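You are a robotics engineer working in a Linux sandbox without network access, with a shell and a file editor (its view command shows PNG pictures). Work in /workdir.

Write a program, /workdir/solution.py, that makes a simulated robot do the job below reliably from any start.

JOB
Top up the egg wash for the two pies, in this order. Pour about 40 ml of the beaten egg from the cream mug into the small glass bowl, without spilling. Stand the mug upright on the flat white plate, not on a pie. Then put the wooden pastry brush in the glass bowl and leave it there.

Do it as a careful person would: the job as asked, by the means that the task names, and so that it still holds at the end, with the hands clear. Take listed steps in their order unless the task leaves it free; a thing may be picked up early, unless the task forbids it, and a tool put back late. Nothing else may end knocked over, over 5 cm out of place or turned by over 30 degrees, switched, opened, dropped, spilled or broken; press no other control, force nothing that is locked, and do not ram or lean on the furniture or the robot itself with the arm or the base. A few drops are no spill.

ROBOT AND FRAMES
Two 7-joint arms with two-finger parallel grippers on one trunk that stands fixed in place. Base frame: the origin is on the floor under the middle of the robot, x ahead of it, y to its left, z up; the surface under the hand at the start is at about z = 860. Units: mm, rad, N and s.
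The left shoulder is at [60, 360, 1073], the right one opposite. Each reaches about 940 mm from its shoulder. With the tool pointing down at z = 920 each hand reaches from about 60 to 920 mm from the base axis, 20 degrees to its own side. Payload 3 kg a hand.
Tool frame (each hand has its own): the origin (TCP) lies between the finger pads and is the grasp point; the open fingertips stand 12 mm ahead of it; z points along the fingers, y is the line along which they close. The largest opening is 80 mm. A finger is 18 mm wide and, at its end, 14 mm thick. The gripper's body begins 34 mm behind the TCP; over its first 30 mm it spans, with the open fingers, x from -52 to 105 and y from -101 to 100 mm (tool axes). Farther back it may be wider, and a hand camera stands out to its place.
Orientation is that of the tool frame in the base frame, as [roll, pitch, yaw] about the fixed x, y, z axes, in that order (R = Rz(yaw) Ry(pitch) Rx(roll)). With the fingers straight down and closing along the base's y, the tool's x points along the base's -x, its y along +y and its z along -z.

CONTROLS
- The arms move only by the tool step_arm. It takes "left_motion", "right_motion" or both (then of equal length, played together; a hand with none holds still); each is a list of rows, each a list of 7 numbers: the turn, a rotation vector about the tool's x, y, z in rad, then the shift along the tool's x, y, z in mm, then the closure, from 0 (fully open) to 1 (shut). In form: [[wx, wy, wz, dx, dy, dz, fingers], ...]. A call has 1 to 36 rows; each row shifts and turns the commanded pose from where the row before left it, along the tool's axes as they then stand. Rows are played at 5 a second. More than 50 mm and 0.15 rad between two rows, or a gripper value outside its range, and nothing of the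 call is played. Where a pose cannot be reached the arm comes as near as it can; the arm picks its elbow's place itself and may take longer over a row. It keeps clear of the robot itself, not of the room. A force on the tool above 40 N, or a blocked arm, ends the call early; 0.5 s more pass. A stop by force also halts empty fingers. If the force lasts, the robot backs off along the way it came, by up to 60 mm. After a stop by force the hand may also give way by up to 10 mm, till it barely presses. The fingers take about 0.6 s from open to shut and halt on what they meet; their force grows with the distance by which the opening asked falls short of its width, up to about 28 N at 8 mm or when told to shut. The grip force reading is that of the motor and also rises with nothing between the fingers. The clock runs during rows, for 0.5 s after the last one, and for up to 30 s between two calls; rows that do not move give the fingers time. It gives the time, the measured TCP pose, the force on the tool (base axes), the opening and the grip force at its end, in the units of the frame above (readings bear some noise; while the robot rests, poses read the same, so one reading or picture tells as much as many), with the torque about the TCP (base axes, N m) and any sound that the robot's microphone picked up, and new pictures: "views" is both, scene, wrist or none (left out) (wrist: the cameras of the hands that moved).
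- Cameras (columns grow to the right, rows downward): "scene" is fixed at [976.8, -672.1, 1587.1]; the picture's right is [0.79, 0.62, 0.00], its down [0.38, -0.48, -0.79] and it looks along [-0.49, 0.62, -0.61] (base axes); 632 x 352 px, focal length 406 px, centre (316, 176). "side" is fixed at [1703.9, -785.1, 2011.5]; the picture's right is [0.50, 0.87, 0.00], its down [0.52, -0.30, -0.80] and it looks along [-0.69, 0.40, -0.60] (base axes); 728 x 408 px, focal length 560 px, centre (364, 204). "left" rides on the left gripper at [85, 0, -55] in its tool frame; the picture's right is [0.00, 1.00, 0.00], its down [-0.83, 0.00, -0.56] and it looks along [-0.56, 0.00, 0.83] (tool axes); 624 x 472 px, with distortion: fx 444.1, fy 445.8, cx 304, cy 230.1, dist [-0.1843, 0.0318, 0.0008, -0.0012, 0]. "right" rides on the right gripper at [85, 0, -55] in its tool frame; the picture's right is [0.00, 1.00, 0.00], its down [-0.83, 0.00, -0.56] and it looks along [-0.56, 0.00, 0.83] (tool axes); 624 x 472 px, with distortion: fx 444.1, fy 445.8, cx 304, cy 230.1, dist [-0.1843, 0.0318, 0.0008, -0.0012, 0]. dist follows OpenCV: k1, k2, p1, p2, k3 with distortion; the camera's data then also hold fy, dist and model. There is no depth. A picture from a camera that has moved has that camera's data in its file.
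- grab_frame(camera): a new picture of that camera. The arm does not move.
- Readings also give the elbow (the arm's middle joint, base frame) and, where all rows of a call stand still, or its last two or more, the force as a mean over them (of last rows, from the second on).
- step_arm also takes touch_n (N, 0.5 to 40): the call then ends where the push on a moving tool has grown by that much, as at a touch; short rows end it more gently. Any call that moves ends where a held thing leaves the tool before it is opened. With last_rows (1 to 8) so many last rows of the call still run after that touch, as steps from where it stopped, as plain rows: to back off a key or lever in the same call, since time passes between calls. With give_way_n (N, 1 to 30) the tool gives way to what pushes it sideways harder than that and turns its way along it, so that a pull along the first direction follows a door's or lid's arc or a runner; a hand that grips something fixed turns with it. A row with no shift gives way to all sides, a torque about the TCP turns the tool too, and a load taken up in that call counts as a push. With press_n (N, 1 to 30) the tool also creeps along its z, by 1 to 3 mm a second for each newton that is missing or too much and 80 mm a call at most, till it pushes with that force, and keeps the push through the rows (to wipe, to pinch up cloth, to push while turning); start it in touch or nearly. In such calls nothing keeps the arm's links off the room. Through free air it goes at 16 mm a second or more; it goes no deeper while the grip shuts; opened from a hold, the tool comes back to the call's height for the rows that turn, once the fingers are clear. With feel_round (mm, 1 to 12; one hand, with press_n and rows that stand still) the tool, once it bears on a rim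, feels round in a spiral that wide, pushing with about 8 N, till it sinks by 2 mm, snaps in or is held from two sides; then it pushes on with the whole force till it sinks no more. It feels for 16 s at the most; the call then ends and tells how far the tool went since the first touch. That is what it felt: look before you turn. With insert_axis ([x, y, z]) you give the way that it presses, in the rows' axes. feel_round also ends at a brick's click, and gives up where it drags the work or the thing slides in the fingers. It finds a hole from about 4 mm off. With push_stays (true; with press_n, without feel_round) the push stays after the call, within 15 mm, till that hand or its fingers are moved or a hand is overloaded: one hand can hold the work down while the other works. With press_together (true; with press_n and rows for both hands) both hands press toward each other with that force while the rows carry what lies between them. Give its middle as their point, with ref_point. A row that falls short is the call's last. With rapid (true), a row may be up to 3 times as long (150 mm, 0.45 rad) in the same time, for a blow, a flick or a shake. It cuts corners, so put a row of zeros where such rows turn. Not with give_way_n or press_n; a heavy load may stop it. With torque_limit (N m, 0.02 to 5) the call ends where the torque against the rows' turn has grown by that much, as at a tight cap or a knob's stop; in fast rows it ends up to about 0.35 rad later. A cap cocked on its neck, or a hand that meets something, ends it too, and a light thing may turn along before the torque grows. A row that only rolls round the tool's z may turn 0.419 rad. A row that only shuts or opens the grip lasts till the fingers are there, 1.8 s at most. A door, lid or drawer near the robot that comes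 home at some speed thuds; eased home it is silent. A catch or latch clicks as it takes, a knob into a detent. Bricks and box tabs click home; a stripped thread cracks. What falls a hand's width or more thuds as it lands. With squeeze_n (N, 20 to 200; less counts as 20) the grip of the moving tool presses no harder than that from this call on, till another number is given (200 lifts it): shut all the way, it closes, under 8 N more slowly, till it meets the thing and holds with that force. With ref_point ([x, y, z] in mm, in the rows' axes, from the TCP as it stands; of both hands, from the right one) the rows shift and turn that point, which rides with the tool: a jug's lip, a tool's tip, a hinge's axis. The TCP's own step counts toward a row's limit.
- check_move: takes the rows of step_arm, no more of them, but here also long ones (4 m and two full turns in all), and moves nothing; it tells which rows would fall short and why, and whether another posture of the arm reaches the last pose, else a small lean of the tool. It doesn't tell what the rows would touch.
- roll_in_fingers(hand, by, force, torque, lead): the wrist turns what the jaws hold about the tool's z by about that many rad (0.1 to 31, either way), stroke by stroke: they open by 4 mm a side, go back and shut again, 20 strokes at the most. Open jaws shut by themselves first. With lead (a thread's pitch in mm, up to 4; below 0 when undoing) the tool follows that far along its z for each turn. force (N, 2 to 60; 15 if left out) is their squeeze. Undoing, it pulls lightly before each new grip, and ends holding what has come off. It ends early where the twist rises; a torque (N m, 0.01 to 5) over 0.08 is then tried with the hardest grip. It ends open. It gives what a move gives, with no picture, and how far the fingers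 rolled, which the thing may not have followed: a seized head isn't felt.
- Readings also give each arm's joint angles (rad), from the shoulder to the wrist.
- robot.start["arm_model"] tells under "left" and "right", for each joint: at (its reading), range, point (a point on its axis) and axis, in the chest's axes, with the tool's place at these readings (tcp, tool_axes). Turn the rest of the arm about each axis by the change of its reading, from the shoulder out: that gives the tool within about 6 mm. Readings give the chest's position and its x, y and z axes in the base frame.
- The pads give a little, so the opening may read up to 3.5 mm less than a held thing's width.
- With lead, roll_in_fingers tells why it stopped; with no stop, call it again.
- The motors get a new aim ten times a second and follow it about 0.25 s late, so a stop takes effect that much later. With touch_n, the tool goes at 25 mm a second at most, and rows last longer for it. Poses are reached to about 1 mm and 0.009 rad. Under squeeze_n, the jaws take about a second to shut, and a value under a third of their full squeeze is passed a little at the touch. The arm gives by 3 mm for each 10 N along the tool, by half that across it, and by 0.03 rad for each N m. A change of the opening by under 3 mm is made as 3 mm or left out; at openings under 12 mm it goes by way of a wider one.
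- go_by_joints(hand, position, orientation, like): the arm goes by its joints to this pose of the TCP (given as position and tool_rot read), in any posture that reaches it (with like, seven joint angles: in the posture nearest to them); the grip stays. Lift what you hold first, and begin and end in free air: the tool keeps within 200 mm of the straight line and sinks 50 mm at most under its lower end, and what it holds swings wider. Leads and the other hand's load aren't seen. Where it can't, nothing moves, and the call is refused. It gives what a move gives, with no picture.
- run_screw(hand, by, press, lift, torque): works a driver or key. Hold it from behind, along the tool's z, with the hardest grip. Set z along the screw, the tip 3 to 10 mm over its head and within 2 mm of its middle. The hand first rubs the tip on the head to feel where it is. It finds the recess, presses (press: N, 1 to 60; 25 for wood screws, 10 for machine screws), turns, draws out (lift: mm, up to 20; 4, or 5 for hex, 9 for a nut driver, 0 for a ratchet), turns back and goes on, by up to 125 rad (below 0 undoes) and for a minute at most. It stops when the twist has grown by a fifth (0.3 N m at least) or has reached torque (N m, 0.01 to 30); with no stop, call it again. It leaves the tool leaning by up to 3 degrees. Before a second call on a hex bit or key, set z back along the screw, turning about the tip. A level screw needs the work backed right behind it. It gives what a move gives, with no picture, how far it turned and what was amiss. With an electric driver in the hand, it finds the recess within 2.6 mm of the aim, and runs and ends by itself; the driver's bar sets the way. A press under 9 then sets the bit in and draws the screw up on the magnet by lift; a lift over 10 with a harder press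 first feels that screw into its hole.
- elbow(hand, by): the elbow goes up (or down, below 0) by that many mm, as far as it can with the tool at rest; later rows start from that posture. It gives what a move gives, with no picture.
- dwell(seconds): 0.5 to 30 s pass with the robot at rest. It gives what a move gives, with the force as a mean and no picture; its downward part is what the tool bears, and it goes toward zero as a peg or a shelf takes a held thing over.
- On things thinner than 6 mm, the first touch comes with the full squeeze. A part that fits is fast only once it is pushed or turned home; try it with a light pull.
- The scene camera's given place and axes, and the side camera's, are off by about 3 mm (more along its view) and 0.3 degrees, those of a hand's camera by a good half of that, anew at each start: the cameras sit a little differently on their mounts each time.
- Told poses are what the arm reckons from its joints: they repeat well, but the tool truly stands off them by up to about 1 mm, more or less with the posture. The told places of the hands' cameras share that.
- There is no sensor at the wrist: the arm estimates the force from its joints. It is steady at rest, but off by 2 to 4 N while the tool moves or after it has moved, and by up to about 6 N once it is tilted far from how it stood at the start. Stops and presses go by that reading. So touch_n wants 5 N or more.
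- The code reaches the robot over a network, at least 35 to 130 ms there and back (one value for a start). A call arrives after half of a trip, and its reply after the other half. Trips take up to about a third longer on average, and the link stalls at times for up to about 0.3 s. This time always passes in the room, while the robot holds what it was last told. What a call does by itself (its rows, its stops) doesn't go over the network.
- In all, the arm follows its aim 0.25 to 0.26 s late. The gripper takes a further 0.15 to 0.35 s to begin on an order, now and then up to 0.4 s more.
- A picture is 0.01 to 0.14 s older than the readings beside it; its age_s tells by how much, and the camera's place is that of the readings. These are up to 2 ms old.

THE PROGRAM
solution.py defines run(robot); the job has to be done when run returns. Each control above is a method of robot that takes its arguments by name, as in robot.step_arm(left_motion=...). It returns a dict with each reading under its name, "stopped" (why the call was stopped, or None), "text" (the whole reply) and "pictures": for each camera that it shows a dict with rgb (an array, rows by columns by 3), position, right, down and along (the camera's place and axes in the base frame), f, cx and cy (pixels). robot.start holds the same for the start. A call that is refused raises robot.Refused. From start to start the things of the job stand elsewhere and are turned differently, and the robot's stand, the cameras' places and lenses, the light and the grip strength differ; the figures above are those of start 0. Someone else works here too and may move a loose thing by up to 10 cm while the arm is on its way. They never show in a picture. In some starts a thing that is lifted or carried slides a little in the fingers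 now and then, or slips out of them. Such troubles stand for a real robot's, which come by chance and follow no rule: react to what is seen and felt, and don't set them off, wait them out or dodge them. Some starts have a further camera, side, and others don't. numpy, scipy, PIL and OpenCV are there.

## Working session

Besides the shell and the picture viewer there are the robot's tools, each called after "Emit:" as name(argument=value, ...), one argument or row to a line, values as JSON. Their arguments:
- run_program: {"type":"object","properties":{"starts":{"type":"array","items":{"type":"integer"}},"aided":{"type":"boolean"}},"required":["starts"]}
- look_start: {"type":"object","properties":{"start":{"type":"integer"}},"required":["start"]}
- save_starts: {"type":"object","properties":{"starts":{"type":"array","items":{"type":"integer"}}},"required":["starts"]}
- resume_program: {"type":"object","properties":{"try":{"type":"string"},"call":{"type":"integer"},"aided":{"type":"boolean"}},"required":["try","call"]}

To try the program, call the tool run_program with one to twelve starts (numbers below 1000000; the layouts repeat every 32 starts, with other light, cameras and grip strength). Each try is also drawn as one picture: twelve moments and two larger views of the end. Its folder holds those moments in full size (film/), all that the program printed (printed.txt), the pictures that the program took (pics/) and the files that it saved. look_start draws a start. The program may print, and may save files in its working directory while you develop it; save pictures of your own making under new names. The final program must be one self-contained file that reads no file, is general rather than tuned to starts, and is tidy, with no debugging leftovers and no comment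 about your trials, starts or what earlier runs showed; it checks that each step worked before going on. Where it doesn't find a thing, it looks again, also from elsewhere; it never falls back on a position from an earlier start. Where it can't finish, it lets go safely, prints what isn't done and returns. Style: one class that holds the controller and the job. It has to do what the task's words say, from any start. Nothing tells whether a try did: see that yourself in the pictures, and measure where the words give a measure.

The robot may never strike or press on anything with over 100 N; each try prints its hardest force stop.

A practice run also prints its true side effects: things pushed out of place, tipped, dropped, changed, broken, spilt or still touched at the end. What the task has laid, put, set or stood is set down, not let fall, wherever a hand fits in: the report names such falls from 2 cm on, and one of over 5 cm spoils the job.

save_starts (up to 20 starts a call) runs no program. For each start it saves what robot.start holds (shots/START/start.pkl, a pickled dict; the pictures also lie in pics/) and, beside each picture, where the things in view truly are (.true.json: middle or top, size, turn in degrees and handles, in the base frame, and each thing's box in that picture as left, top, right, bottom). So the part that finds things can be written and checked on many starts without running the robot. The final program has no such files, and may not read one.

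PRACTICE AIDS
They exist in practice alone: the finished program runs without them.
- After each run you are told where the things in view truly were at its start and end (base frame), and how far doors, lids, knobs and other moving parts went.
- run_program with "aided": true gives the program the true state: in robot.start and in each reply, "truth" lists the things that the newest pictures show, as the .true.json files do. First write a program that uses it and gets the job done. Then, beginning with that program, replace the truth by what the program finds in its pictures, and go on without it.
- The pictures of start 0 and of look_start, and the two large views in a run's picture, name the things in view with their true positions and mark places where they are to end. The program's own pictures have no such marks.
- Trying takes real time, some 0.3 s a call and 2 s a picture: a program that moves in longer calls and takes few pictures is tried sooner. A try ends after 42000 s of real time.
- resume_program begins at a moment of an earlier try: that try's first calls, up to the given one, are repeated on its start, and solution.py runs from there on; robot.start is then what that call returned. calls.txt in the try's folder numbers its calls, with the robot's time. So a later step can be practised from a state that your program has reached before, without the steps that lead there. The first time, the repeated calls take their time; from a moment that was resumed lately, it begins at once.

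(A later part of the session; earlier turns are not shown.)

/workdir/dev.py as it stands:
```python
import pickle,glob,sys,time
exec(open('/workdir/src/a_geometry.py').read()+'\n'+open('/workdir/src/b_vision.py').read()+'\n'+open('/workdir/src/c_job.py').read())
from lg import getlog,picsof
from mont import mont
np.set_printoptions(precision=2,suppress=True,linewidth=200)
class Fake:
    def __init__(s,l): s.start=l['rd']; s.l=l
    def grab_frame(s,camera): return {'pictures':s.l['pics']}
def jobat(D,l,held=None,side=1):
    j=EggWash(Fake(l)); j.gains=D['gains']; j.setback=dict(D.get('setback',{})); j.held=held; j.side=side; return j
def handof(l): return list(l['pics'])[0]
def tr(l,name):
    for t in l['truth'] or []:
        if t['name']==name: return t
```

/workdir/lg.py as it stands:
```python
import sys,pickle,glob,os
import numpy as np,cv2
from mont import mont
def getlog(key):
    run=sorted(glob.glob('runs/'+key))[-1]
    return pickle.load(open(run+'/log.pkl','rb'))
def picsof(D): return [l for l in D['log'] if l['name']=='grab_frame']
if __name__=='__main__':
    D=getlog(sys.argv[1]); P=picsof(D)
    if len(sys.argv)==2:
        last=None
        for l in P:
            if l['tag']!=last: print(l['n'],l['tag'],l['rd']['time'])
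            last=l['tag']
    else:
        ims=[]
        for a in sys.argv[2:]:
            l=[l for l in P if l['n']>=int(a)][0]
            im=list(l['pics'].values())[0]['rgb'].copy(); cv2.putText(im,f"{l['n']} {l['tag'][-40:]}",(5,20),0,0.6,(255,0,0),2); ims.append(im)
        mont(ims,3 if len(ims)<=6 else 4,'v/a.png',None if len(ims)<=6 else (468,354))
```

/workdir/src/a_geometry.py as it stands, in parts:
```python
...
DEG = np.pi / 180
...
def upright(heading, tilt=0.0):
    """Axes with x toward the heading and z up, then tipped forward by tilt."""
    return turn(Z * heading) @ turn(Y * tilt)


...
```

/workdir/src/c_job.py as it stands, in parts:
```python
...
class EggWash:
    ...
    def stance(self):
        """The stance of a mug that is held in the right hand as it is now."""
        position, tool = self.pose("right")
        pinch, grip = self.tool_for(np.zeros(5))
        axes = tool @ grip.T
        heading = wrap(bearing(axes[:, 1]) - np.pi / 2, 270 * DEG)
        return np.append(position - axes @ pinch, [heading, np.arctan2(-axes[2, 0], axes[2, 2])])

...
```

Emit:
run_program(
  starts=[37,39,38,28,16,44,45,46],
  aided=true,
)

```text
start 37: the program ran to its end; ended at 129 s after 112 calls; force stops 0; side effects: none; picture: runs/025_start37/film.png
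truly, at the start (base frame, mm): mug middle [369.0, -367.0, 907.0], turned 114.0 degrees; glass bowl middle [471.0, 67.0, 887.0], turned 90.0 degrees; side plate middle [858.0, -75.0, 870.0], turned -102.0 degrees; pastry brush middle [371.0, -49.0, 869.0], turned -87.0 degrees; fork middle [491.0, 159.0, 866.0], turned -38.0 degrees; rolling pin middle [659.0, 180.0, 881.0], turned -15.0 degrees; meat pie middle [547.0, -342.0, 881.0], turned 90.0 degrees; meat pie middle [548.0, -122.0, 881.0], turned 90.0 degrees; flour bag middle [627.0, -571.0, 946.0], turned 134.0 degrees
truly, at the end (base frame, mm): mug middle [865.0, -87.0, 914.0], turned -70.0 degrees; glass bowl middle [471.0, 67.0, 887.0], turned 90.0 degrees; side plate middle [858.0, -75.0, 870.0], turned -102.0 degrees; pastry brush middle [471.0, 115.0, 919.0], turned -90.0 degrees; meat pie middle [547.0, -342.0, 881.0], turned 90.0 degrees; flour bag middle [627.0, -571.0, 946.0], turned 134.0 degrees
Poured 41 ml.
All done.

start 39: the program ran to its end; ended at 133 s after 121 calls; force stops 0; side effects: none; picture: runs/025_start39/film.png
truly, at the start (base frame, mm): mug middle [374.0, -242.0, 907.0], turned -132.0 degrees; glass bowl middle [471.0, 67.0, 887.0], turned 90.0 degrees; side plate middle [813.0, -168.0, 870.0], turned 142.0 degrees; pastry brush middle [371.0, -49.0, 869.0], turned -87.0 degrees; meat pie middle [548.0, -122.0, 881.0], turned 90.0 degrees; meat pie middle [547.0, -342.0, 881.0], turned 90.0 degrees; rolling pin middle [659.0, 180.0, 881.0], turned -15.0 degrees; fork middle [491.0, 159.0, 866.0], turned -38.0 degrees
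truly, at the end (base frame, mm): mug middle [831.0, -154.0, 914.0], turned 77.0 degrees; glass bowl middle [471.0, 67.0, 887.0], turned 90.0 degrees; side plate middle [813.0, -168.0, 870.0], turned 142.0 degrees; pastry brush middle [471.0, 115.0, 919.0], turned -90.0 degrees; meat pie middle [547.0, -342.0, 881.0], turned 90.0 degrees; flour bag middle [627.0, -571.0, 946.0], turned 134.0 degrees
Poured 41 ml.
All done.

start 38: the program ran to its end; ended at 125 s after 116 calls; force stops 0; side effects: none; picture: runs/025_start38/film.png
truly, at the start (base frame, mm): mug middle [376.0, -175.0, 907.0], turned -161.0 degrees; glass bowl middle [471.0, 167.0, 887.0], turned 90.0 degrees; side plate middle [884.0, -57.0, 870.0], turned 37.0 degrees; pastry brush middle [371.0, 51.0, 869.0], turned -87.0 degrees; meat pie middle [547.0, -242.0, 881.0], turned 90.0 degrees; flour bag middle [627.0, -471.0, 946.0], turned 134.0 degrees; fork middle [491.0, 259.0, 866.0], turned -38.0 degrees; rolling pin middle [659.0, 280.0, 881.0], turned -15.0 degrees; meat pie middle [548.0, -22.0, 881.0], turned 90.0 degrees
truly, at the end (base frame, mm): mug middle [905.0, -64.0, 914.0], turned -50.0 degrees; glass bowl middle [471.0, 167.0, 887.0], turned 90.0 degrees; side plate middle [884.0, -57.0, 870.0], turned 37.0 degrees; pastry brush middle [471.0, 215.0, 919.0], turned -90.0 degrees; flour bag middle [627.0, -471.0, 946.0], turned 134.0 degrees; meat pie middle [547.0, -242.0, 881.0], turned 90.0 degrees; dough ball middle [588.0, -583.0, 884.0]; fork middle [491.0, 259.0, 866.0], turned -38.0 degrees
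Poured 38 ml.
All done.

start 28: the program ran to its end; ended at 251 s after 209 calls; force stops 0; side effects: mug tipped; spilled 107 ml or g; mug was dropped, not set down; something was spilt; picture: runs/025_start28/film.png
truly, at the start (base frame, mm): mug middle [362.0, -301.0, 907.0], turned 82.0 degrees; glass bowl middle [471.0, 167.0, 887.0], turned 90.0 degrees; side plate middle [768.0, 55.0, 870.0], turned 102.0 degrees; pastry brush middle [371.0, 51.0, 869.0], turned -87.0 degrees; rolling pin middle [659.0, 280.0, 881.0], turned -15.0 degrees; meat pie middle [547.0, -242.0, 881.0], turned 90.0 degrees; flour bag middle [627.0, -471.0, 946.0], turned 134.0 degrees; fork middle [491.0, 259.0, 866.0], turned -38.0 degrees; frying pan middle [721.0, 595.0, 903.0], turned 70.0 degrees; meat pie middle [548.0, -22.0, 881.0], turned 90.0 degrees
truly, at the end (base frame, mm): mug middle [73.0, 786.0, 31.0], turned 114.0 degrees; glass bowl middle [474.0, 166.0, 887.0], turned 90.0 degrees; side plate middle [768.0, 55.0, 870.0], turned 102.0 degrees; pastry brush middle [371.0, 51.0, 869.0], turned -87.0 degrees; flour bag middle [627.0, -471.0, 946.0], turned 134.0 degrees; meat pie middle [547.0, -242.0, 881.0], turned 90.0 degrees; dough ball middle [588.0, -583.0, 884.0]; fork middle [491.0, 259.0, 866.0], turned -38.0 degrees
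Trouble with pouring 40 ml of egg into the bowl: the mug slipped out of the fingers.
Trouble with pouring 40 ml of egg into the bowl: the mug is nowhere in sight.
Trouble with pouring 40 ml of egg into the bowl: the right arm fell short of [ 722. -506. 1052.].
Trouble with pouring 40 ml of egg into the bowl: the mug is nowhere in sight.
Trouble with pouring 40 ml of egg into the bowl: the mug is nowhere in sight.
Trouble with pouring 40 ml of egg into the bowl: the mug is nowhere in sight.
Not done: pouring 40 ml of egg into the bowl; standing the mug on the plate; putting the brush in the bowl.

start 16: the program ran to its end; ended at 130 s after 123 calls; force stops 0; side effects: none; picture: runs/025_start16/film.png
truly, at the start (base frame, mm): mug middle [383.0, -198.0, 907.0], turned -73.0 degrees; glass bowl middle [471.0, 117.0, 887.0], turned 90.0 degrees; side plate middle [799.0, -87.0, 870.0], turned -109.0 degrees; pastry brush middle [371.0, 1.0, 869.0], turned -87.0 degrees; meat pie middle [547.0, -292.0, 881.0], turned 90.0 degrees; fork middle [491.0, 209.0, 866.0], turned -38.0 degrees; rolling pin middle [659.0, 230.0, 881.0], turned -15.0 degrees; flour bag middle [627.0, -521.0, 946.0], turned 134.0 degrees; meat pie middle [548.0, -72.0, 881.0], turned 90.0 degrees; frying pan middle [721.0, 545.0, 903.0], turned 70.0 degrees; dough ball middle [588.0, -633.0, 884.0]
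truly, at the end (base frame, mm): mug middle [812.0, -73.0, 914.0], turned 95.0 degrees; glass bowl middle [471.0, 117.0, 887.0], turned 90.0 degrees; side plate middle [799.0, -87.0, 870.0], turned -109.0 degrees; pastry brush middle [473.0, 164.0, 919.0], turned -90.0 degrees; flour bag middle [627.0, -521.0, 946.0], turned 134.0 degrees; meat pie middle [547.0, -292.0, 881.0], turned 90.0 degrees; dough ball middle [588.0, -633.0, 884.0]
Poured 42 ml.
All done.

start 44: the program ran to its end; ended at 126 s after 123 calls; force stops 0; side effects: none; picture: runs/025_start44/film.png
truly, at the start (base frame, mm): mug middle [339.0, -182.0, 907.0], turned -96.0 degrees; glass bowl middle [421.0, 117.0, 887.0], turned 90.0 degrees; side plate middle [878.0, -92.0, 870.0], turned 24.0 degrees; pastry brush middle [321.0, 1.0, 869.0], turned -87.0 degrees; meat pie middle [497.0, -292.0, 881.0], turned 90.0 degrees; flour bag middle [577.0, -521.0, 946.0], turned 134.0 degrees; meat pie middle [498.0, -72.0, 881.0], turned 90.0 degrees; rolling pin middle [609.0, 230.0, 881.0], turned -15.0 degrees; fork middle [441.0, 209.0, 866.0], turned -38.0 degrees; pastry trimmings middle [662.0, -606.0, 876.0]; dough ball middle [538.0, -633.0, 884.0]
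truly, at the end (base frame, mm): mug middle [899.0, -77.0, 914.0], turned 96.0 degrees; glass bowl middle [421.0, 117.0, 887.0], turned 90.0 degrees; side plate middle [878.0, -92.0, 870.0], turned 24.0 degrees; pastry brush middle [423.0, 165.0, 919.0], turned -91.0 degrees; flour bag middle [577.0, -521.0, 946.0], turned 134.0 degrees; meat pie middle [497.0, -292.0, 881.0], turned 90.0 degrees; dough ball middle [538.0, -633.0, 884.0]; frying pan middle [671.0, 545.0, 903.0], turned 70.0 degrees; fork middle [441.0, 209.0, 866.0], turned -38.0 degrees
Poured 41 ml.
All done.

start 45: the program ran to its end; ended at 254 s after 257 calls; force stops 0; side effects: none; picture: runs/025_start45/film.png
truly, at the start (base frame, mm): mug middle [377.0, -314.0, 907.0], turned 144.0 degrees; glass bowl middle [471.0, 117.0, 887.0], turned 90.0 degrees; side plate middle [830.0, -150.0, 870.0], turned -7.0 degrees; pastry brush middle [371.0, 1.0, 869.0], turned -87.0 degrees; rolling pin middle [659.0, 230.0, 881.0], turned -15.0 degrees; meat pie middle [547.0, -292.0, 881.0], turned 90.0 degrees; fork middle [491.0, 209.0, 866.0], turned -38.0 degrees; flour bag middle [627.0, -521.0, 946.0], turned 134.0 degrees; meat pie middle [548.0, -72.0, 881.0], turned 90.0 degrees; frying pan middle [721.0, 545.0, 903.0], turned 70.0 degrees
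truly, at the end (base frame, mm): mug middle [839.0, -159.0, 914.0], turned -68.0 degrees; glass bowl middle [484.0, 114.0, 887.0], turned 88.0 degrees; side plate middle [830.0, -150.0, 870.0], turned -7.0 degrees; pastry brush middle [484.0, 162.0, 919.0], turned -91.0 degrees; flour bag middle [627.0, -521.0, 946.0], turned 134.0 degrees; meat pie middle [547.0, -292.0, 881.0], turned 90.0 degrees; dough ball middle [588.0, -633.0, 884.0]
Trouble with pouring 40 ml of egg into the bowl: the bowl can't be pinned down from close by.
Poured 42 ml.
All done.

start 46: the program ran to its end; ended at 122 s after 110 calls; force stops 0; side effects: none; picture: runs/025_start46/film.png
truly, at the start (base frame, mm): mug middle [372.0, -286.0, 907.0], turned -6.0 degrees; glass bowl middle [471.0, 117.0, 887.0], turned 90.0 degrees; side plate middle [850.0, -63.0, 870.0], turned -31.0 degrees; pastry brush middle [371.0, 1.0, 869.0], turned -87.0 degrees; meat pie middle [547.0, -292.0, 881.0], turned 90.0 degrees; fork middle [491.0, 209.0, 866.0], turned -38.0 degrees; rolling pin middle [659.0, 230.0, 881.0], turned -15.0 degrees; flour bag middle [627.0, -521.0, 946.0], turned 134.0 degrees; meat pie middle [548.0, -72.0, 881.0], turned 90.0 degrees; dough ball middle [588.0, -633.0, 884.0]
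truly, at the end (base frame, mm): mug middle [845.0, -49.0, 914.0], turned 109.0 degrees; glass bowl middle [471.0, 117.0, 887.0], turned 90.0 degrees; side plate middle [850.0, -63.0, 870.0], turned -31.0 degrees; pastry brush middle [472.0, 165.0, 919.0], turned -90.0 degrees; flour bag middle [627.0, -521.0, 946.0], turned 134.0 degrees; meat pie middle [547.0, -292.0, 881.0], turned 90.0 degrees; dough ball middle [588.0, -633.0, 884.0]
Poured 38 ml.
All done.
```

```bash
cd /workdir; python ev.py 025 2>&1 | cut -c1-150; python - <<'E'
from dev import *
D=getlog('025_start28')
for l in D['log'][18:30]:
    r=l['rd']; print(l['n'],l['tag'],r['time'],r['right_position'],r['right_finger_gap'],r['right_grasp_force'],r['right_ft_force'],len(l['args'].get('right_motion',[])),(l['text'] or '').splitlines()[-1][:160] if l['name']=='step_arm' else '')
E
```

```text
== runs/025_start16
   14 setback 1.3681125984739577 
   27 pool [471.2 116.7 880.7] 0.0 96.09052530273094 
   28 rim [ 2.3 -0.6  0.2] 0.0 
   80 pool [471.3 116.6 888.4] 42.16003999999803 96.09052530273094  tilt 78.3 real 78.5 amount 37.7
   81 rim [ 0.9 -0.5  0.6] 0.0  tilt 78.3 real 78.5 amount 37.7
   86 rim [ 0.9 -1.6  0.7] 0.0 
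== runs/025_start28
  slide 27 pour/home_in/look mug [-12.63  -3.45  30.73] 8 3.4
   14 setback 0.429855435919365 
   27 pool [470.4 168.7 880.8] 0.0 107.10882598607063 
   28 rim [  3.6   3.9 -30.2] 0.0 
== runs/025_start37
   14 setback 6.451703122474634 
   26 pool [471.1  65.9 880.9] 0.0 104.18029242360393 
   27 rim [1.5 1.5 1.1] 0.0 
   69 pool [471.3  66.  888.3] 40.56729799999823 104.18029242360393  tilt 72.3 real 72.3 amount 37.7
   70 rim [1.4 1.7 0.1] 0.0  tilt 72.3 real 72.3 amount 37.7
   75 rim [ 2.2  0.6 -0.8] 0.0 
== runs/025_start38
   14 setback 0.5891946733302453 
   26 pool [470.3 165.6 881. ] 0.0 98.11022351534905 
   27 rim [-0.2  0.8  0.4] 0.0 
   73 pool [470.4 165.5 887.9] 37.57006399999828 98.11022351534905  tilt 75.4 real 75.5 amount 38.8
   74 rim [-2.5  0.6 -0.2] 0.0  tilt 75.4 real 75.5 amount 38.8
   79 rim [-2.9  0.1 -0.5] 0.0 
== runs/025_start39
   14 setback -5.066043507766809 
   27 pool [471.2  65.8 881.1] 0.0 97.13754256190617 
   28 rim [ 0.3 -4.2  1.7] 0.0 
   78 pool [471.3  65.5 888.6] 41.25902199999805 97.13754256190617  tilt 76.7 real 76.6 amount 39.9
   79 rim [ 0.6 -4.4  1.4] 0.0  tilt 76.7 real 76.6 amount 39.9
   84 rim [ 0.3 -4.7  1.5] 0.0 
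== runs/025_start44
  slide 85 stand_mug/home_in/look mug [-0.46  0.18 11.98] 12 5.8
   14 setback -2.6853633505820316 
   27 pool [424.1 117.4 880.8] 0.0 88.99879179581562 
   28 rim [ 3.  -0.6 -1.8] 0.0 
   80 pool [424.3 117.2 888.4] 41.45494399999794 88.99879179581562  tilt 79.5 real 79.8 amount 32.5
   81 rim [ 3.3 -0.7 -1.9] 0.0  tilt 79.5 real 79.8 amount 32.5
   86 rim [ 3.3 -0.5 -7.4] 0.0 
== runs/025_start45
  slide 26 pour/home_in/look mug [-0.93 -1.65  9.74] 5 5.9
  slide 38 pour/trickle/look mug [5.12 0.97 2.98] 44 5.7
  moved 90 95 pour/home_in/look glass bowl [ 6. -1.  0.] 88.0
  slide 107 pour/home_in/look mug [ 2.96 -2.22  7.2 ] 13 5.0
  slide 167 pour/home_in/look mug [-2.23 -2.27  5.29] 12 6.3
   14 setback 0.04326329749578261 
   26 pool [470.7 116.3 880.8] 0.0 106.65802039656205 
   27 rim [-0.5  1.8 -8. ] 0.0 
   167 pool [482.9 114.  881. ] 1.0691520000000645 103.95517907513505 tilt 85.5 real 85.1 amount -19.2
   168 rim [ 1.4  1.7 -3.6] 0.0 
   214 pool [483.3 114.2 888.4] 41.586089999998556 103.95517907513505  tilt 74.3 real 74.5 amount 37.2
   215 rim [1.4 1.7 0.4] 3.5892744342297678  tilt 74.3 real 74.5 amount 37.2
   220 rim [1.3 2.2 0.5] 3.5892744342297678 
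== runs/025_start46
   14 setback -0.7570061081021274 
   26 pool [470.  115.7 880.8] 0.0 107.33424618640404 
   27 rim [ 0.4 -2.9 -0.2] 0.0 
   67 pool [470.1 115.4 887.9] 38.20174799999823 107.33424618640404  tilt 70.5 real 70.5 amount 39.4
   68 rim [ 0.  -2.9  0.7] 0.0  tilt 70.5 real 70.5 amount 39.4
   73 rim [ 0.  -3.1 -0.7] 0.0 
19 pour/take_mug/lower/move 24.4 [362.0, -359.0, 938.2] 30.1 0.0 [2.2, -0.6, 0.7] 8 chest axes: [[1.0, 0.0, 0.0], [0.0, 1.0, 0.0], [0.0, 0.0, 1.0]]
20 pour/take_mug/set_fingers 26.0 [361.8, -359.0, 938.3] 6.1 41.7 [0.9, -0.1, 1.7] 3 chest axes: [[1.0, 0.0, 0.0], [0.0, 1.0, 0.0], [0.0, 0.0, 1.0]]
21 pour/take_mug 26.0 [361.8, -359.0, 938.3] 6.1 41.7 [0.9, -0.1, 1.7] 0 
22 pour/take_mug/carry 28.6 [360.9, -359.0, 1018.9] 3.8 41.8 [2.3, -0.6, -4.2] 8 chest axes: [[1.0, 0.0, -0.0001], [0.0, 1.0, 0.0], [0.0001, 0.0, 1.0]]
23 pour/home_in/look_into_bowl/pouring_heading/can_carry/reaches 28.6 [360.9, -359.0, 1018.9] 3.8 41.8 [2.3, -0.6, -4.2] 11 
24 pour/home_in/look_into_bowl/carry 36.5 [432.9, 169.6, 1028.7] 3.4 42.0 [0.7, -1.4, -2.4] 36 chest axes: [[1.0, 0.0, 0.0], [0.0, 1.0, 0.0], [0.0, 0.0, 1.0]]
25 pour/home_in/look_into_bowl/carry 37.7 [425.8, 207.4, 1027.0] 3.4 41.8 [-1.7, -3.1, -2.8] 3 chest axes: [[1.0, 0.0, 0.0], [0.0, 1.0, 0.0], [0.0, 0.0, 1.0]]
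26 pour/home_in/look_into_bowl/wait 39.4 [425.8, 207.2, 1027.0] 3.4 42.4 [-1.7, -2.8, -3.0] 0 
27 pour/home_in/look 39.4 [425.8, 207.2, 1027.0] 3.4 42.4 [-1.7, -2.8, -3.0] 0 
28 pour/measure_sag 39.4 [425.8, 207.2, 1027.0] 3.4 42.4 [-1.7, -2.8, -3.0] 0 
29 pour/trickle/carry 42.9 [430.5, 207.1, 999.7] 0.0 31.5 [1.1, 0.6, 0.5] 12 stopped in row 12 (right hand): the held thing left the tool; the commanded pose is now the measured one
30 let_go/set_fingers 44.6 [430.7, 207.0, 999.9] 30.0 0.0 [0.9, -0.8, 0.3] 3 heard: thud, thud, thud
```

View /workdir/runs/025_start28/film.png

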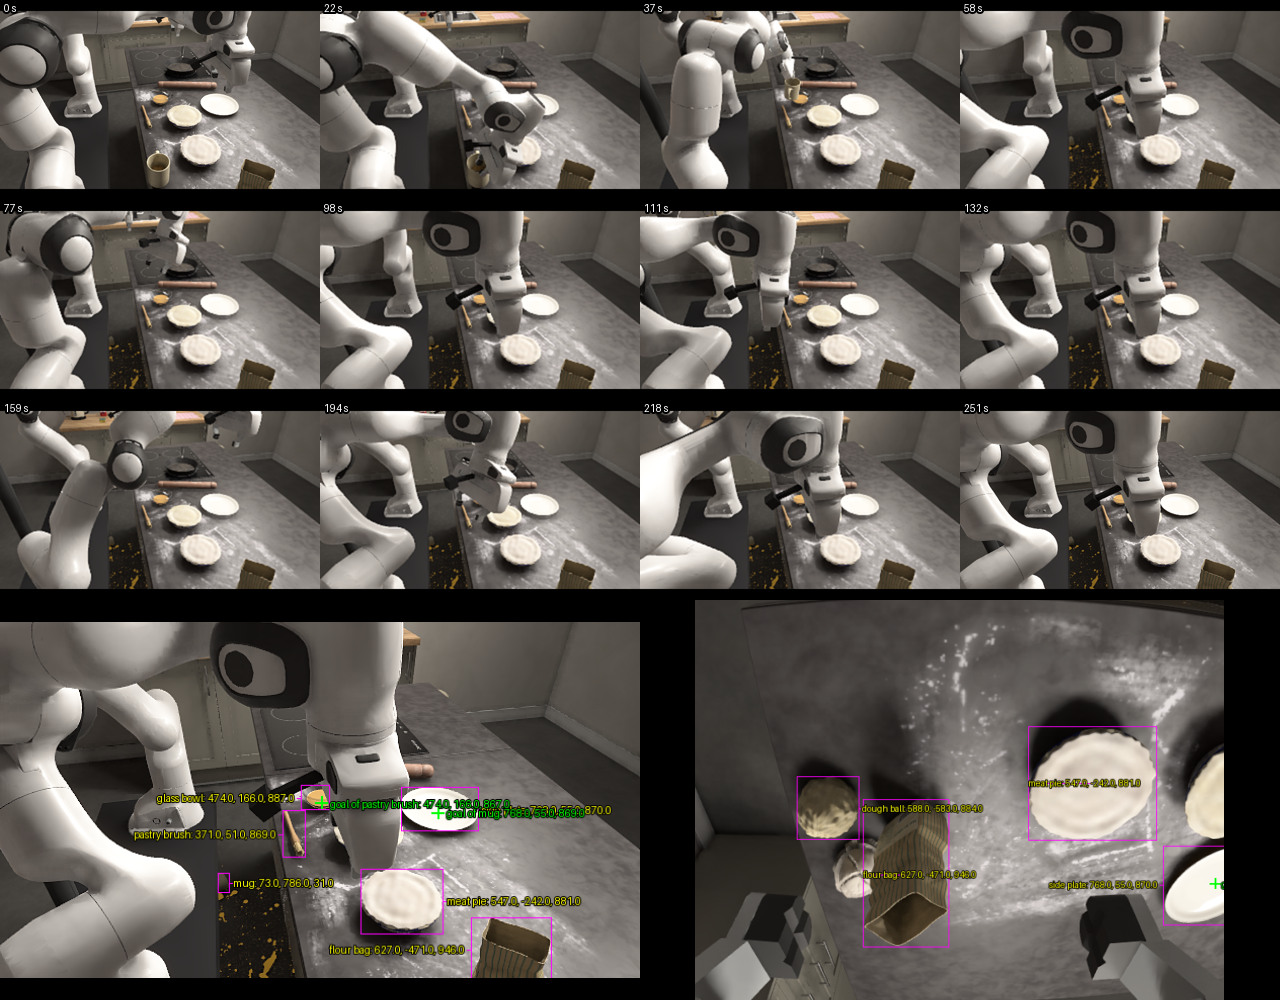

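```bash
cd /workdir; cat > t13.py <<'E'
from dev import *
for key in sys.argv[1:]:
    D=getlog(key); print(key); last=None
    for l in picsof(D):
        t=tr(l,'mug'); b=tr(l,'glass bowl')
        if t and l['rd']['right_finger_gap']<10:
            j=jobat(D,l); out=[]
            for side in (1,-1):
                j.side=side; s=j.stance(); A=upright(*s[3:]); out.append((np.linalg.norm(s[:3]-A[:,2]*47.5-np.array(t['centre'])),side,s,A))
            _,side,s,A=min(out,key=lambda o:o[0])
            if 'trickle' in l['tag'] and l['n']%12>1 and last==l['tag']: continue
            last=l['tag']
            print(l['n'],l['rd']['time'],l['tag'][-22:],side,'cmd %.0f true'%(s[4]/DEG),t['tilt'],'off',np.round(A.T@(np.array(t['centre'])-s[:3]+A[:,2]*47.5)),'gap',l['rd']['right_finger_gap'],l['rd']['right_grasp_force'],b and b['centre'][:2])
E
python t13.py 025_start45 025_start44 025_start16 025_start39 025_start38; python lg.py 025_start45 21 27 30 66 95 108
```

```text
025_start45
21 24.2 pour/take_mug 1 cmd -0 true 0 off [  1. -16.  -0.] gap 6.4 28.0 [471.0, 117.0]
26 34.4 pour/home_in/look 1 cmd 15 true 5 off [  6. -13.  -9.] gap 5.9 28.7 [471.0, 117.0]
27 34.4 pour/measure_sag 1 cmd 15 true 5 off [  6. -13.  -9.] gap 5.9 28.7 [471.0, 117.0]
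30 39.5 pour/trickle/look 1 cmd 56 true 39 off [ 11. -14.  -9.] gap 5.7 28.1 [471.0, 117.0]
36 42.3 pour/trickle/look 1 cmd 59 true 42 off [ 11. -15.  -9.] gap 5.7 28.0 [471.0, 117.0]
48 47.9 pour/trickle/look 1 cmd 65 true 47 off [ 11. -14. -11.] gap 5.5 27.6 [475.0, 116.0]
60 53.6 pour/trickle/look 1 cmd 71 true 53 off [ 12. -14. -11.] gap 5.5 28.1 [476.0, 116.0]
72 59.2 pour/trickle/look 1 cmd 78 true 57 off [ 14. -14. -11.] gap 5.5 27.6 [477.0, 115.0]
84 64.8 pour/trickle/look 1 cmd 83 true 59 off [ 16. -15. -10.] gap 5.5 27.9 [478.0, 115.0]
95 73.5 pour/home_in/look 1 cmd 15 true 10 off [ 16. -14. -10.] gap 5.3 28.5 [484.0, 114.0]
99 77.1 pour/home_in/look 1 cmd 15 true 10 off [ 16. -14. -11.] gap 5.3 27.8 [484.0, 114.0]
103 80.8 pour/home_in/look 1 cmd 15 true 10 off [ 16. -14. -10.] gap 5.3 28.2 [484.0, 114.0]
107 84.5 pour/home_in/look 1 cmd 15 true 13 off [ 18. -13. -13.] gap 5.0 27.8 [484.0, 114.0]
111 88.1 pour/home_in/look 1 cmd 15 true 13 off [ 18. -13. -13.] gap 5.0 27.7 [484.0, 114.0]
115 91.7 pour/home_in/look 1 cmd 15 true 13 off [ 18. -12. -13.] gap 5.0 28.2 [484.0, 114.0]
119 95.4 pour/home_in/look 1 cmd 15 true 13 off [ 18. -13. -12.] gap 4.9 27.9 [484.0, 114.0]
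123 99.1 pour/home_in/look 1 cmd 15 true 13 off [ 18. -13. -13.] gap 4.9 27.6 [484.0, 114.0]
127 102.9 pour/home_in/look 1 cmd 15 true 13 off [ 18. -13. -13.] gap 4.9 28.0 [484.0, 114.0]
131 106.5 pour/home_in/look 1 cmd 15 true 13 off [ 18. -13. -13.] gap 4.9 27.8 [484.0, 114.0]
162 151.2 pour/take_mug 1 cmd -0 true 0 off [  1. -16.   1.] gap 6.4 27.7 [484.0, 114.0]
167 161.0 pour/home_in/look 1 cmd 15 true 12 off [  2. -13.  -5.] gap 6.3 28.0 [484.0, 114.0]
168 161.0 pour/measure_sag 1 cmd 15 true 12 off [  2. -13.  -5.] gap 6.3 28.0 [484.0, 114.0]
171 166.0 pour/trickle/look 1 cmd 57 true 54 off [  2. -14.  -5.] gap 6.3 28.0 [484.0, 114.0]
181 170.6 pour/trickle/look 1 cmd 62 true 59 off [  2. -15.  -5.] gap 6.3 28.2 [484.0, 114.0]
193 176.3 pour/trickle/look 1 cmd 68 true 65 off [  2. -15.  -5.] gap 6.2 28.4 [484.0, 114.0]
205 181.8 pour/trickle/look 1 cmd 74 true 70 off [  2. -15.  -4.] gap 6.2 28.3 [484.0, 114.0]
214 189.5 pour/home_in/look 1 cmd 15 true 11 off [  2. -15.  -4.] gap 6.2 28.0 [484.0, 114.0]
215 189.5 pour/measure_sag 1 cmd 15 true 11 off [  2. -15.  -4.] gap 6.2 28.0 [484.0, 114.0]
219 197.1 stand_mug/home_in/look 1 cmd -0 true 4 off [  3. -13.  -4.] gap 6.2 28.0 [484.0, 114.0]
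220 197.1 stand_mug/measure_sag 1 cmd -0 true 4 off [  3. -14.  -4.] gap 6.2 28.0 [484.0, 114.0]
025_start44
21 22.1 pour/take_mug -1 cmd 0 true 0 off [ 3. 16. -1.] gap 6.3 41.0 [421.0, 117.0]
27 35.7 pour/home_in/look -1 cmd 15 true 11 off [ 4. 15. -6.] gap 6.1 40.8 [421.0, 117.0]
28 35.7 pour/measure_sag -1 cmd 15 true 11 off [ 4. 15. -6.] gap 6.1 40.8 [421.0, 117.0]
31 40.5 pour/trickle/look -1 cmd 60 true 55 off [ 4. 16. -6.] gap 6.1 41.6 [421.0, 117.0]
37 43.0 pour/trickle/look -1 cmd 63 true 58 off [ 4. 15. -6.] gap 6.1 41.6 [421.0, 117.0]
49 48.0 pour/trickle/look -1 cmd 69 true 65 off [ 4. 15. -6.] gap 6.1 41.1 [421.0, 117.0]
61 52.9 pour/trickle/look -1 cmd 75 true 70 off [ 4. 16. -6.] gap 6.1 40.7 [421.0, 117.0]
73 57.8 pour/trickle/look -1 cmd 80 true 75 off [ 5. 15. -6.] gap 6.1 41.4 [421.0, 117.0]
80 64.0 pour/home_in/look -1 cmd 15 true 10 off [ 4. 16. -6.] gap 6.1 41.6 [421.0, 117.0]
81 64.0 pour/measure_sag -1 cmd 15 true 10 off [ 4. 16. -6.] gap 6.1 41.6 [421.0, 117.0]
85 72.1 stand_mug/home_in/look -1 cmd -0 true 12 off [  9.  15. -11.] gap 5.8 41.3 [421.0, 117.0]
86 72.1 stand_mug/measure_sag -1 cmd -0 true 12 off [  9.  15. -11.] gap 5.8 41.3 [421.0, 117.0]
025_start16
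21 22.7 pour/take_mug -1 cmd 0 true 0 off [ 2. 16. -1.] gap 6.5 27.1 [471.0, 117.0]
27 35.6 pour/home_in/look -1 cmd 16 true 15 off [ 2. 15. -2.] gap 6.2 26.9 [471.0, 117.0]
28 35.6 pour/measure_sag -1 cmd 16 true 15 off [ 2. 15. -2.] gap 6.2 26.9 [471.0, 117.0]
31 40.7 pour/trickle/look -1 cmd 58 true 57 off [ 2. 15. -2.] gap 6.5 27.7 [471.0, 117.0]
37 43.7 pour/trickle/look -1 cmd 62 true 56 off [ 4. 15. -3.] gap 6.2 27.2 [471.0, 117.0]
49 49.6 pour/trickle/look -1 cmd 67 true 62 off [ 5. 15. -3.] gap 6.2 26.9 [471.0, 117.0]
61 55.4 pour/trickle/look -1 cmd 73 true 68 off [ 4. 15. -2.] gap 6.2 27.1 [471.0, 117.0]
73 61.3 pour/trickle/look -1 cmd 78 true 73 off [ 5. 16. -3.] gap 6.2 27.2 [471.0, 117.0]
80 68.0 pour/home_in/look -1 cmd 15 true 10 off [ 4. 16. -3.] gap 6.2 27.0 [471.0, 117.0]
81 68.0 pour/measure_sag -1 cmd 15 true 10 off [ 4. 16. -3.] gap 6.2 27.0 [471.0, 117.0]
85 75.0 stand_mug/home_in/look -1 cmd -0 true 6 off [ 5. 14. -3.] gap 6.2 27.3 [471.0, 117.0]
86 75.0 stand_mug/measure_sag -1 cmd -0 true 6 off [ 4. 14. -3.] gap 6.2 27.3 [471.0, 117.0]
025_start39
21 24.4 pour/take_mug -1 cmd -0 true 0 off [ 6. 15.  0.] gap 6.0 41.4 [471.0, 67.0]
27 38.8 pour/home_in/look -1 cmd 15 true 12 off [ 9. 13. -3.] gap 5.5 41.7 [471.0, 67.0]
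28 38.8 pour/measure_sag -1 cmd 15 true 12 off [ 9. 13. -3.] gap 5.5 41.7 [471.0, 67.0]
31 43.8 pour/trickle/look -1 cmd 58 true 55 off [ 8. 14. -2.] gap 5.5 42.2 [471.0, 67.0]
37 46.5 pour/trickle/look -1 cmd 61 true 58 off [ 9. 14. -3.] gap 5.5 42.1 [471.0, 67.0]
49 51.9 pour/trickle/look -1 cmd 67 true 64 off [ 8. 14. -2.] gap 5.5 42.0 [471.0, 67.0]
61 57.7 pour/trickle/look -1 cmd 74 true 70 off [ 9. 13. -2.] gap 5.5 41.1 [471.0, 67.0]
73 63.3 pour/trickle/look -1 cmd 77 true 73 off [ 8. 14. -2.] gap 5.5 42.1 [471.0, 67.0]
78 69.0 pour/home_in/look -1 cmd 15 true 11 off [ 9. 13. -3.] gap 5.5 42.8 [471.0, 67.0]
79 69.0 pour/measure_sag -1 cmd 15 true 11 off [ 9. 13. -3.] gap 5.5 42.8 [471.0, 67.0]
83 76.2 stand_mug/home_in/look -1 cmd 0 true 4 off [ 8. 13. -4.] gap 5.5 41.5 [471.0, 67.0]
84 76.2 stand_mug/measure_sag -1 cmd 0 true 4 off [ 8. 13. -4.] gap 5.5 41.5 [471.0, 67.0]
025_start38
21 25.4 pour/take_mug 1 cmd 0 true 0 off [  2. -16.   1.] gap 6.6 29.1 [471.0, 167.0]
26 33.7 pour/home_in/look 1 cmd 15 true 15 off [  2. -14.  -2.] gap 6.5 28.9 [471.0, 167.0]
27 33.7 pour/measure_sag 1 cmd 15 true 15 off [  2. -14.  -2.] gap 6.5 28.9 [471.0, 167.0]
30 38.8 pour/trickle/look 1 cmd 58 true 58 off [  2. -15.  -2.] gap 6.5 28.8 [471.0, 167.0]
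36 41.5 pour/trickle/look 1 cmd 61 true 61 off [  2. -15.  -1.] gap 6.5 29.2 [471.0, 167.0]
48 47.2 pour/trickle/look 1 cmd 67 true 64 off [  4. -15.  -2.] gap 6.5 28.9 [471.0, 167.0]
60 52.8 pour/trickle/look 1 cmd 73 true 70 off [  3. -15.  -1.] gap 6.4 29.1 [471.0, 167.0]
73 62.2 pour/home_in/look 1 cmd 15 true 9 off [  5. -15.  -2.] gap 6.2 29.1 [471.0, 167.0]
74 62.2 pour/measure_sag 1 cmd 15 true 9 off [  5. -15.  -2.] gap 6.2 29.1 [471.0, 167.0]
78 70.3 stand_mug/home_in/look 1 cmd 0 true 6 off [  5. -15.  -3.] gap 6.2 29.2 [471.0, 167.0]
79 70.3 stand_mug/measure_sag 1 cmd 0 true 6 off [  5. -15.  -3.] gap 6.2 29.2 [471.0, 167.0]
```

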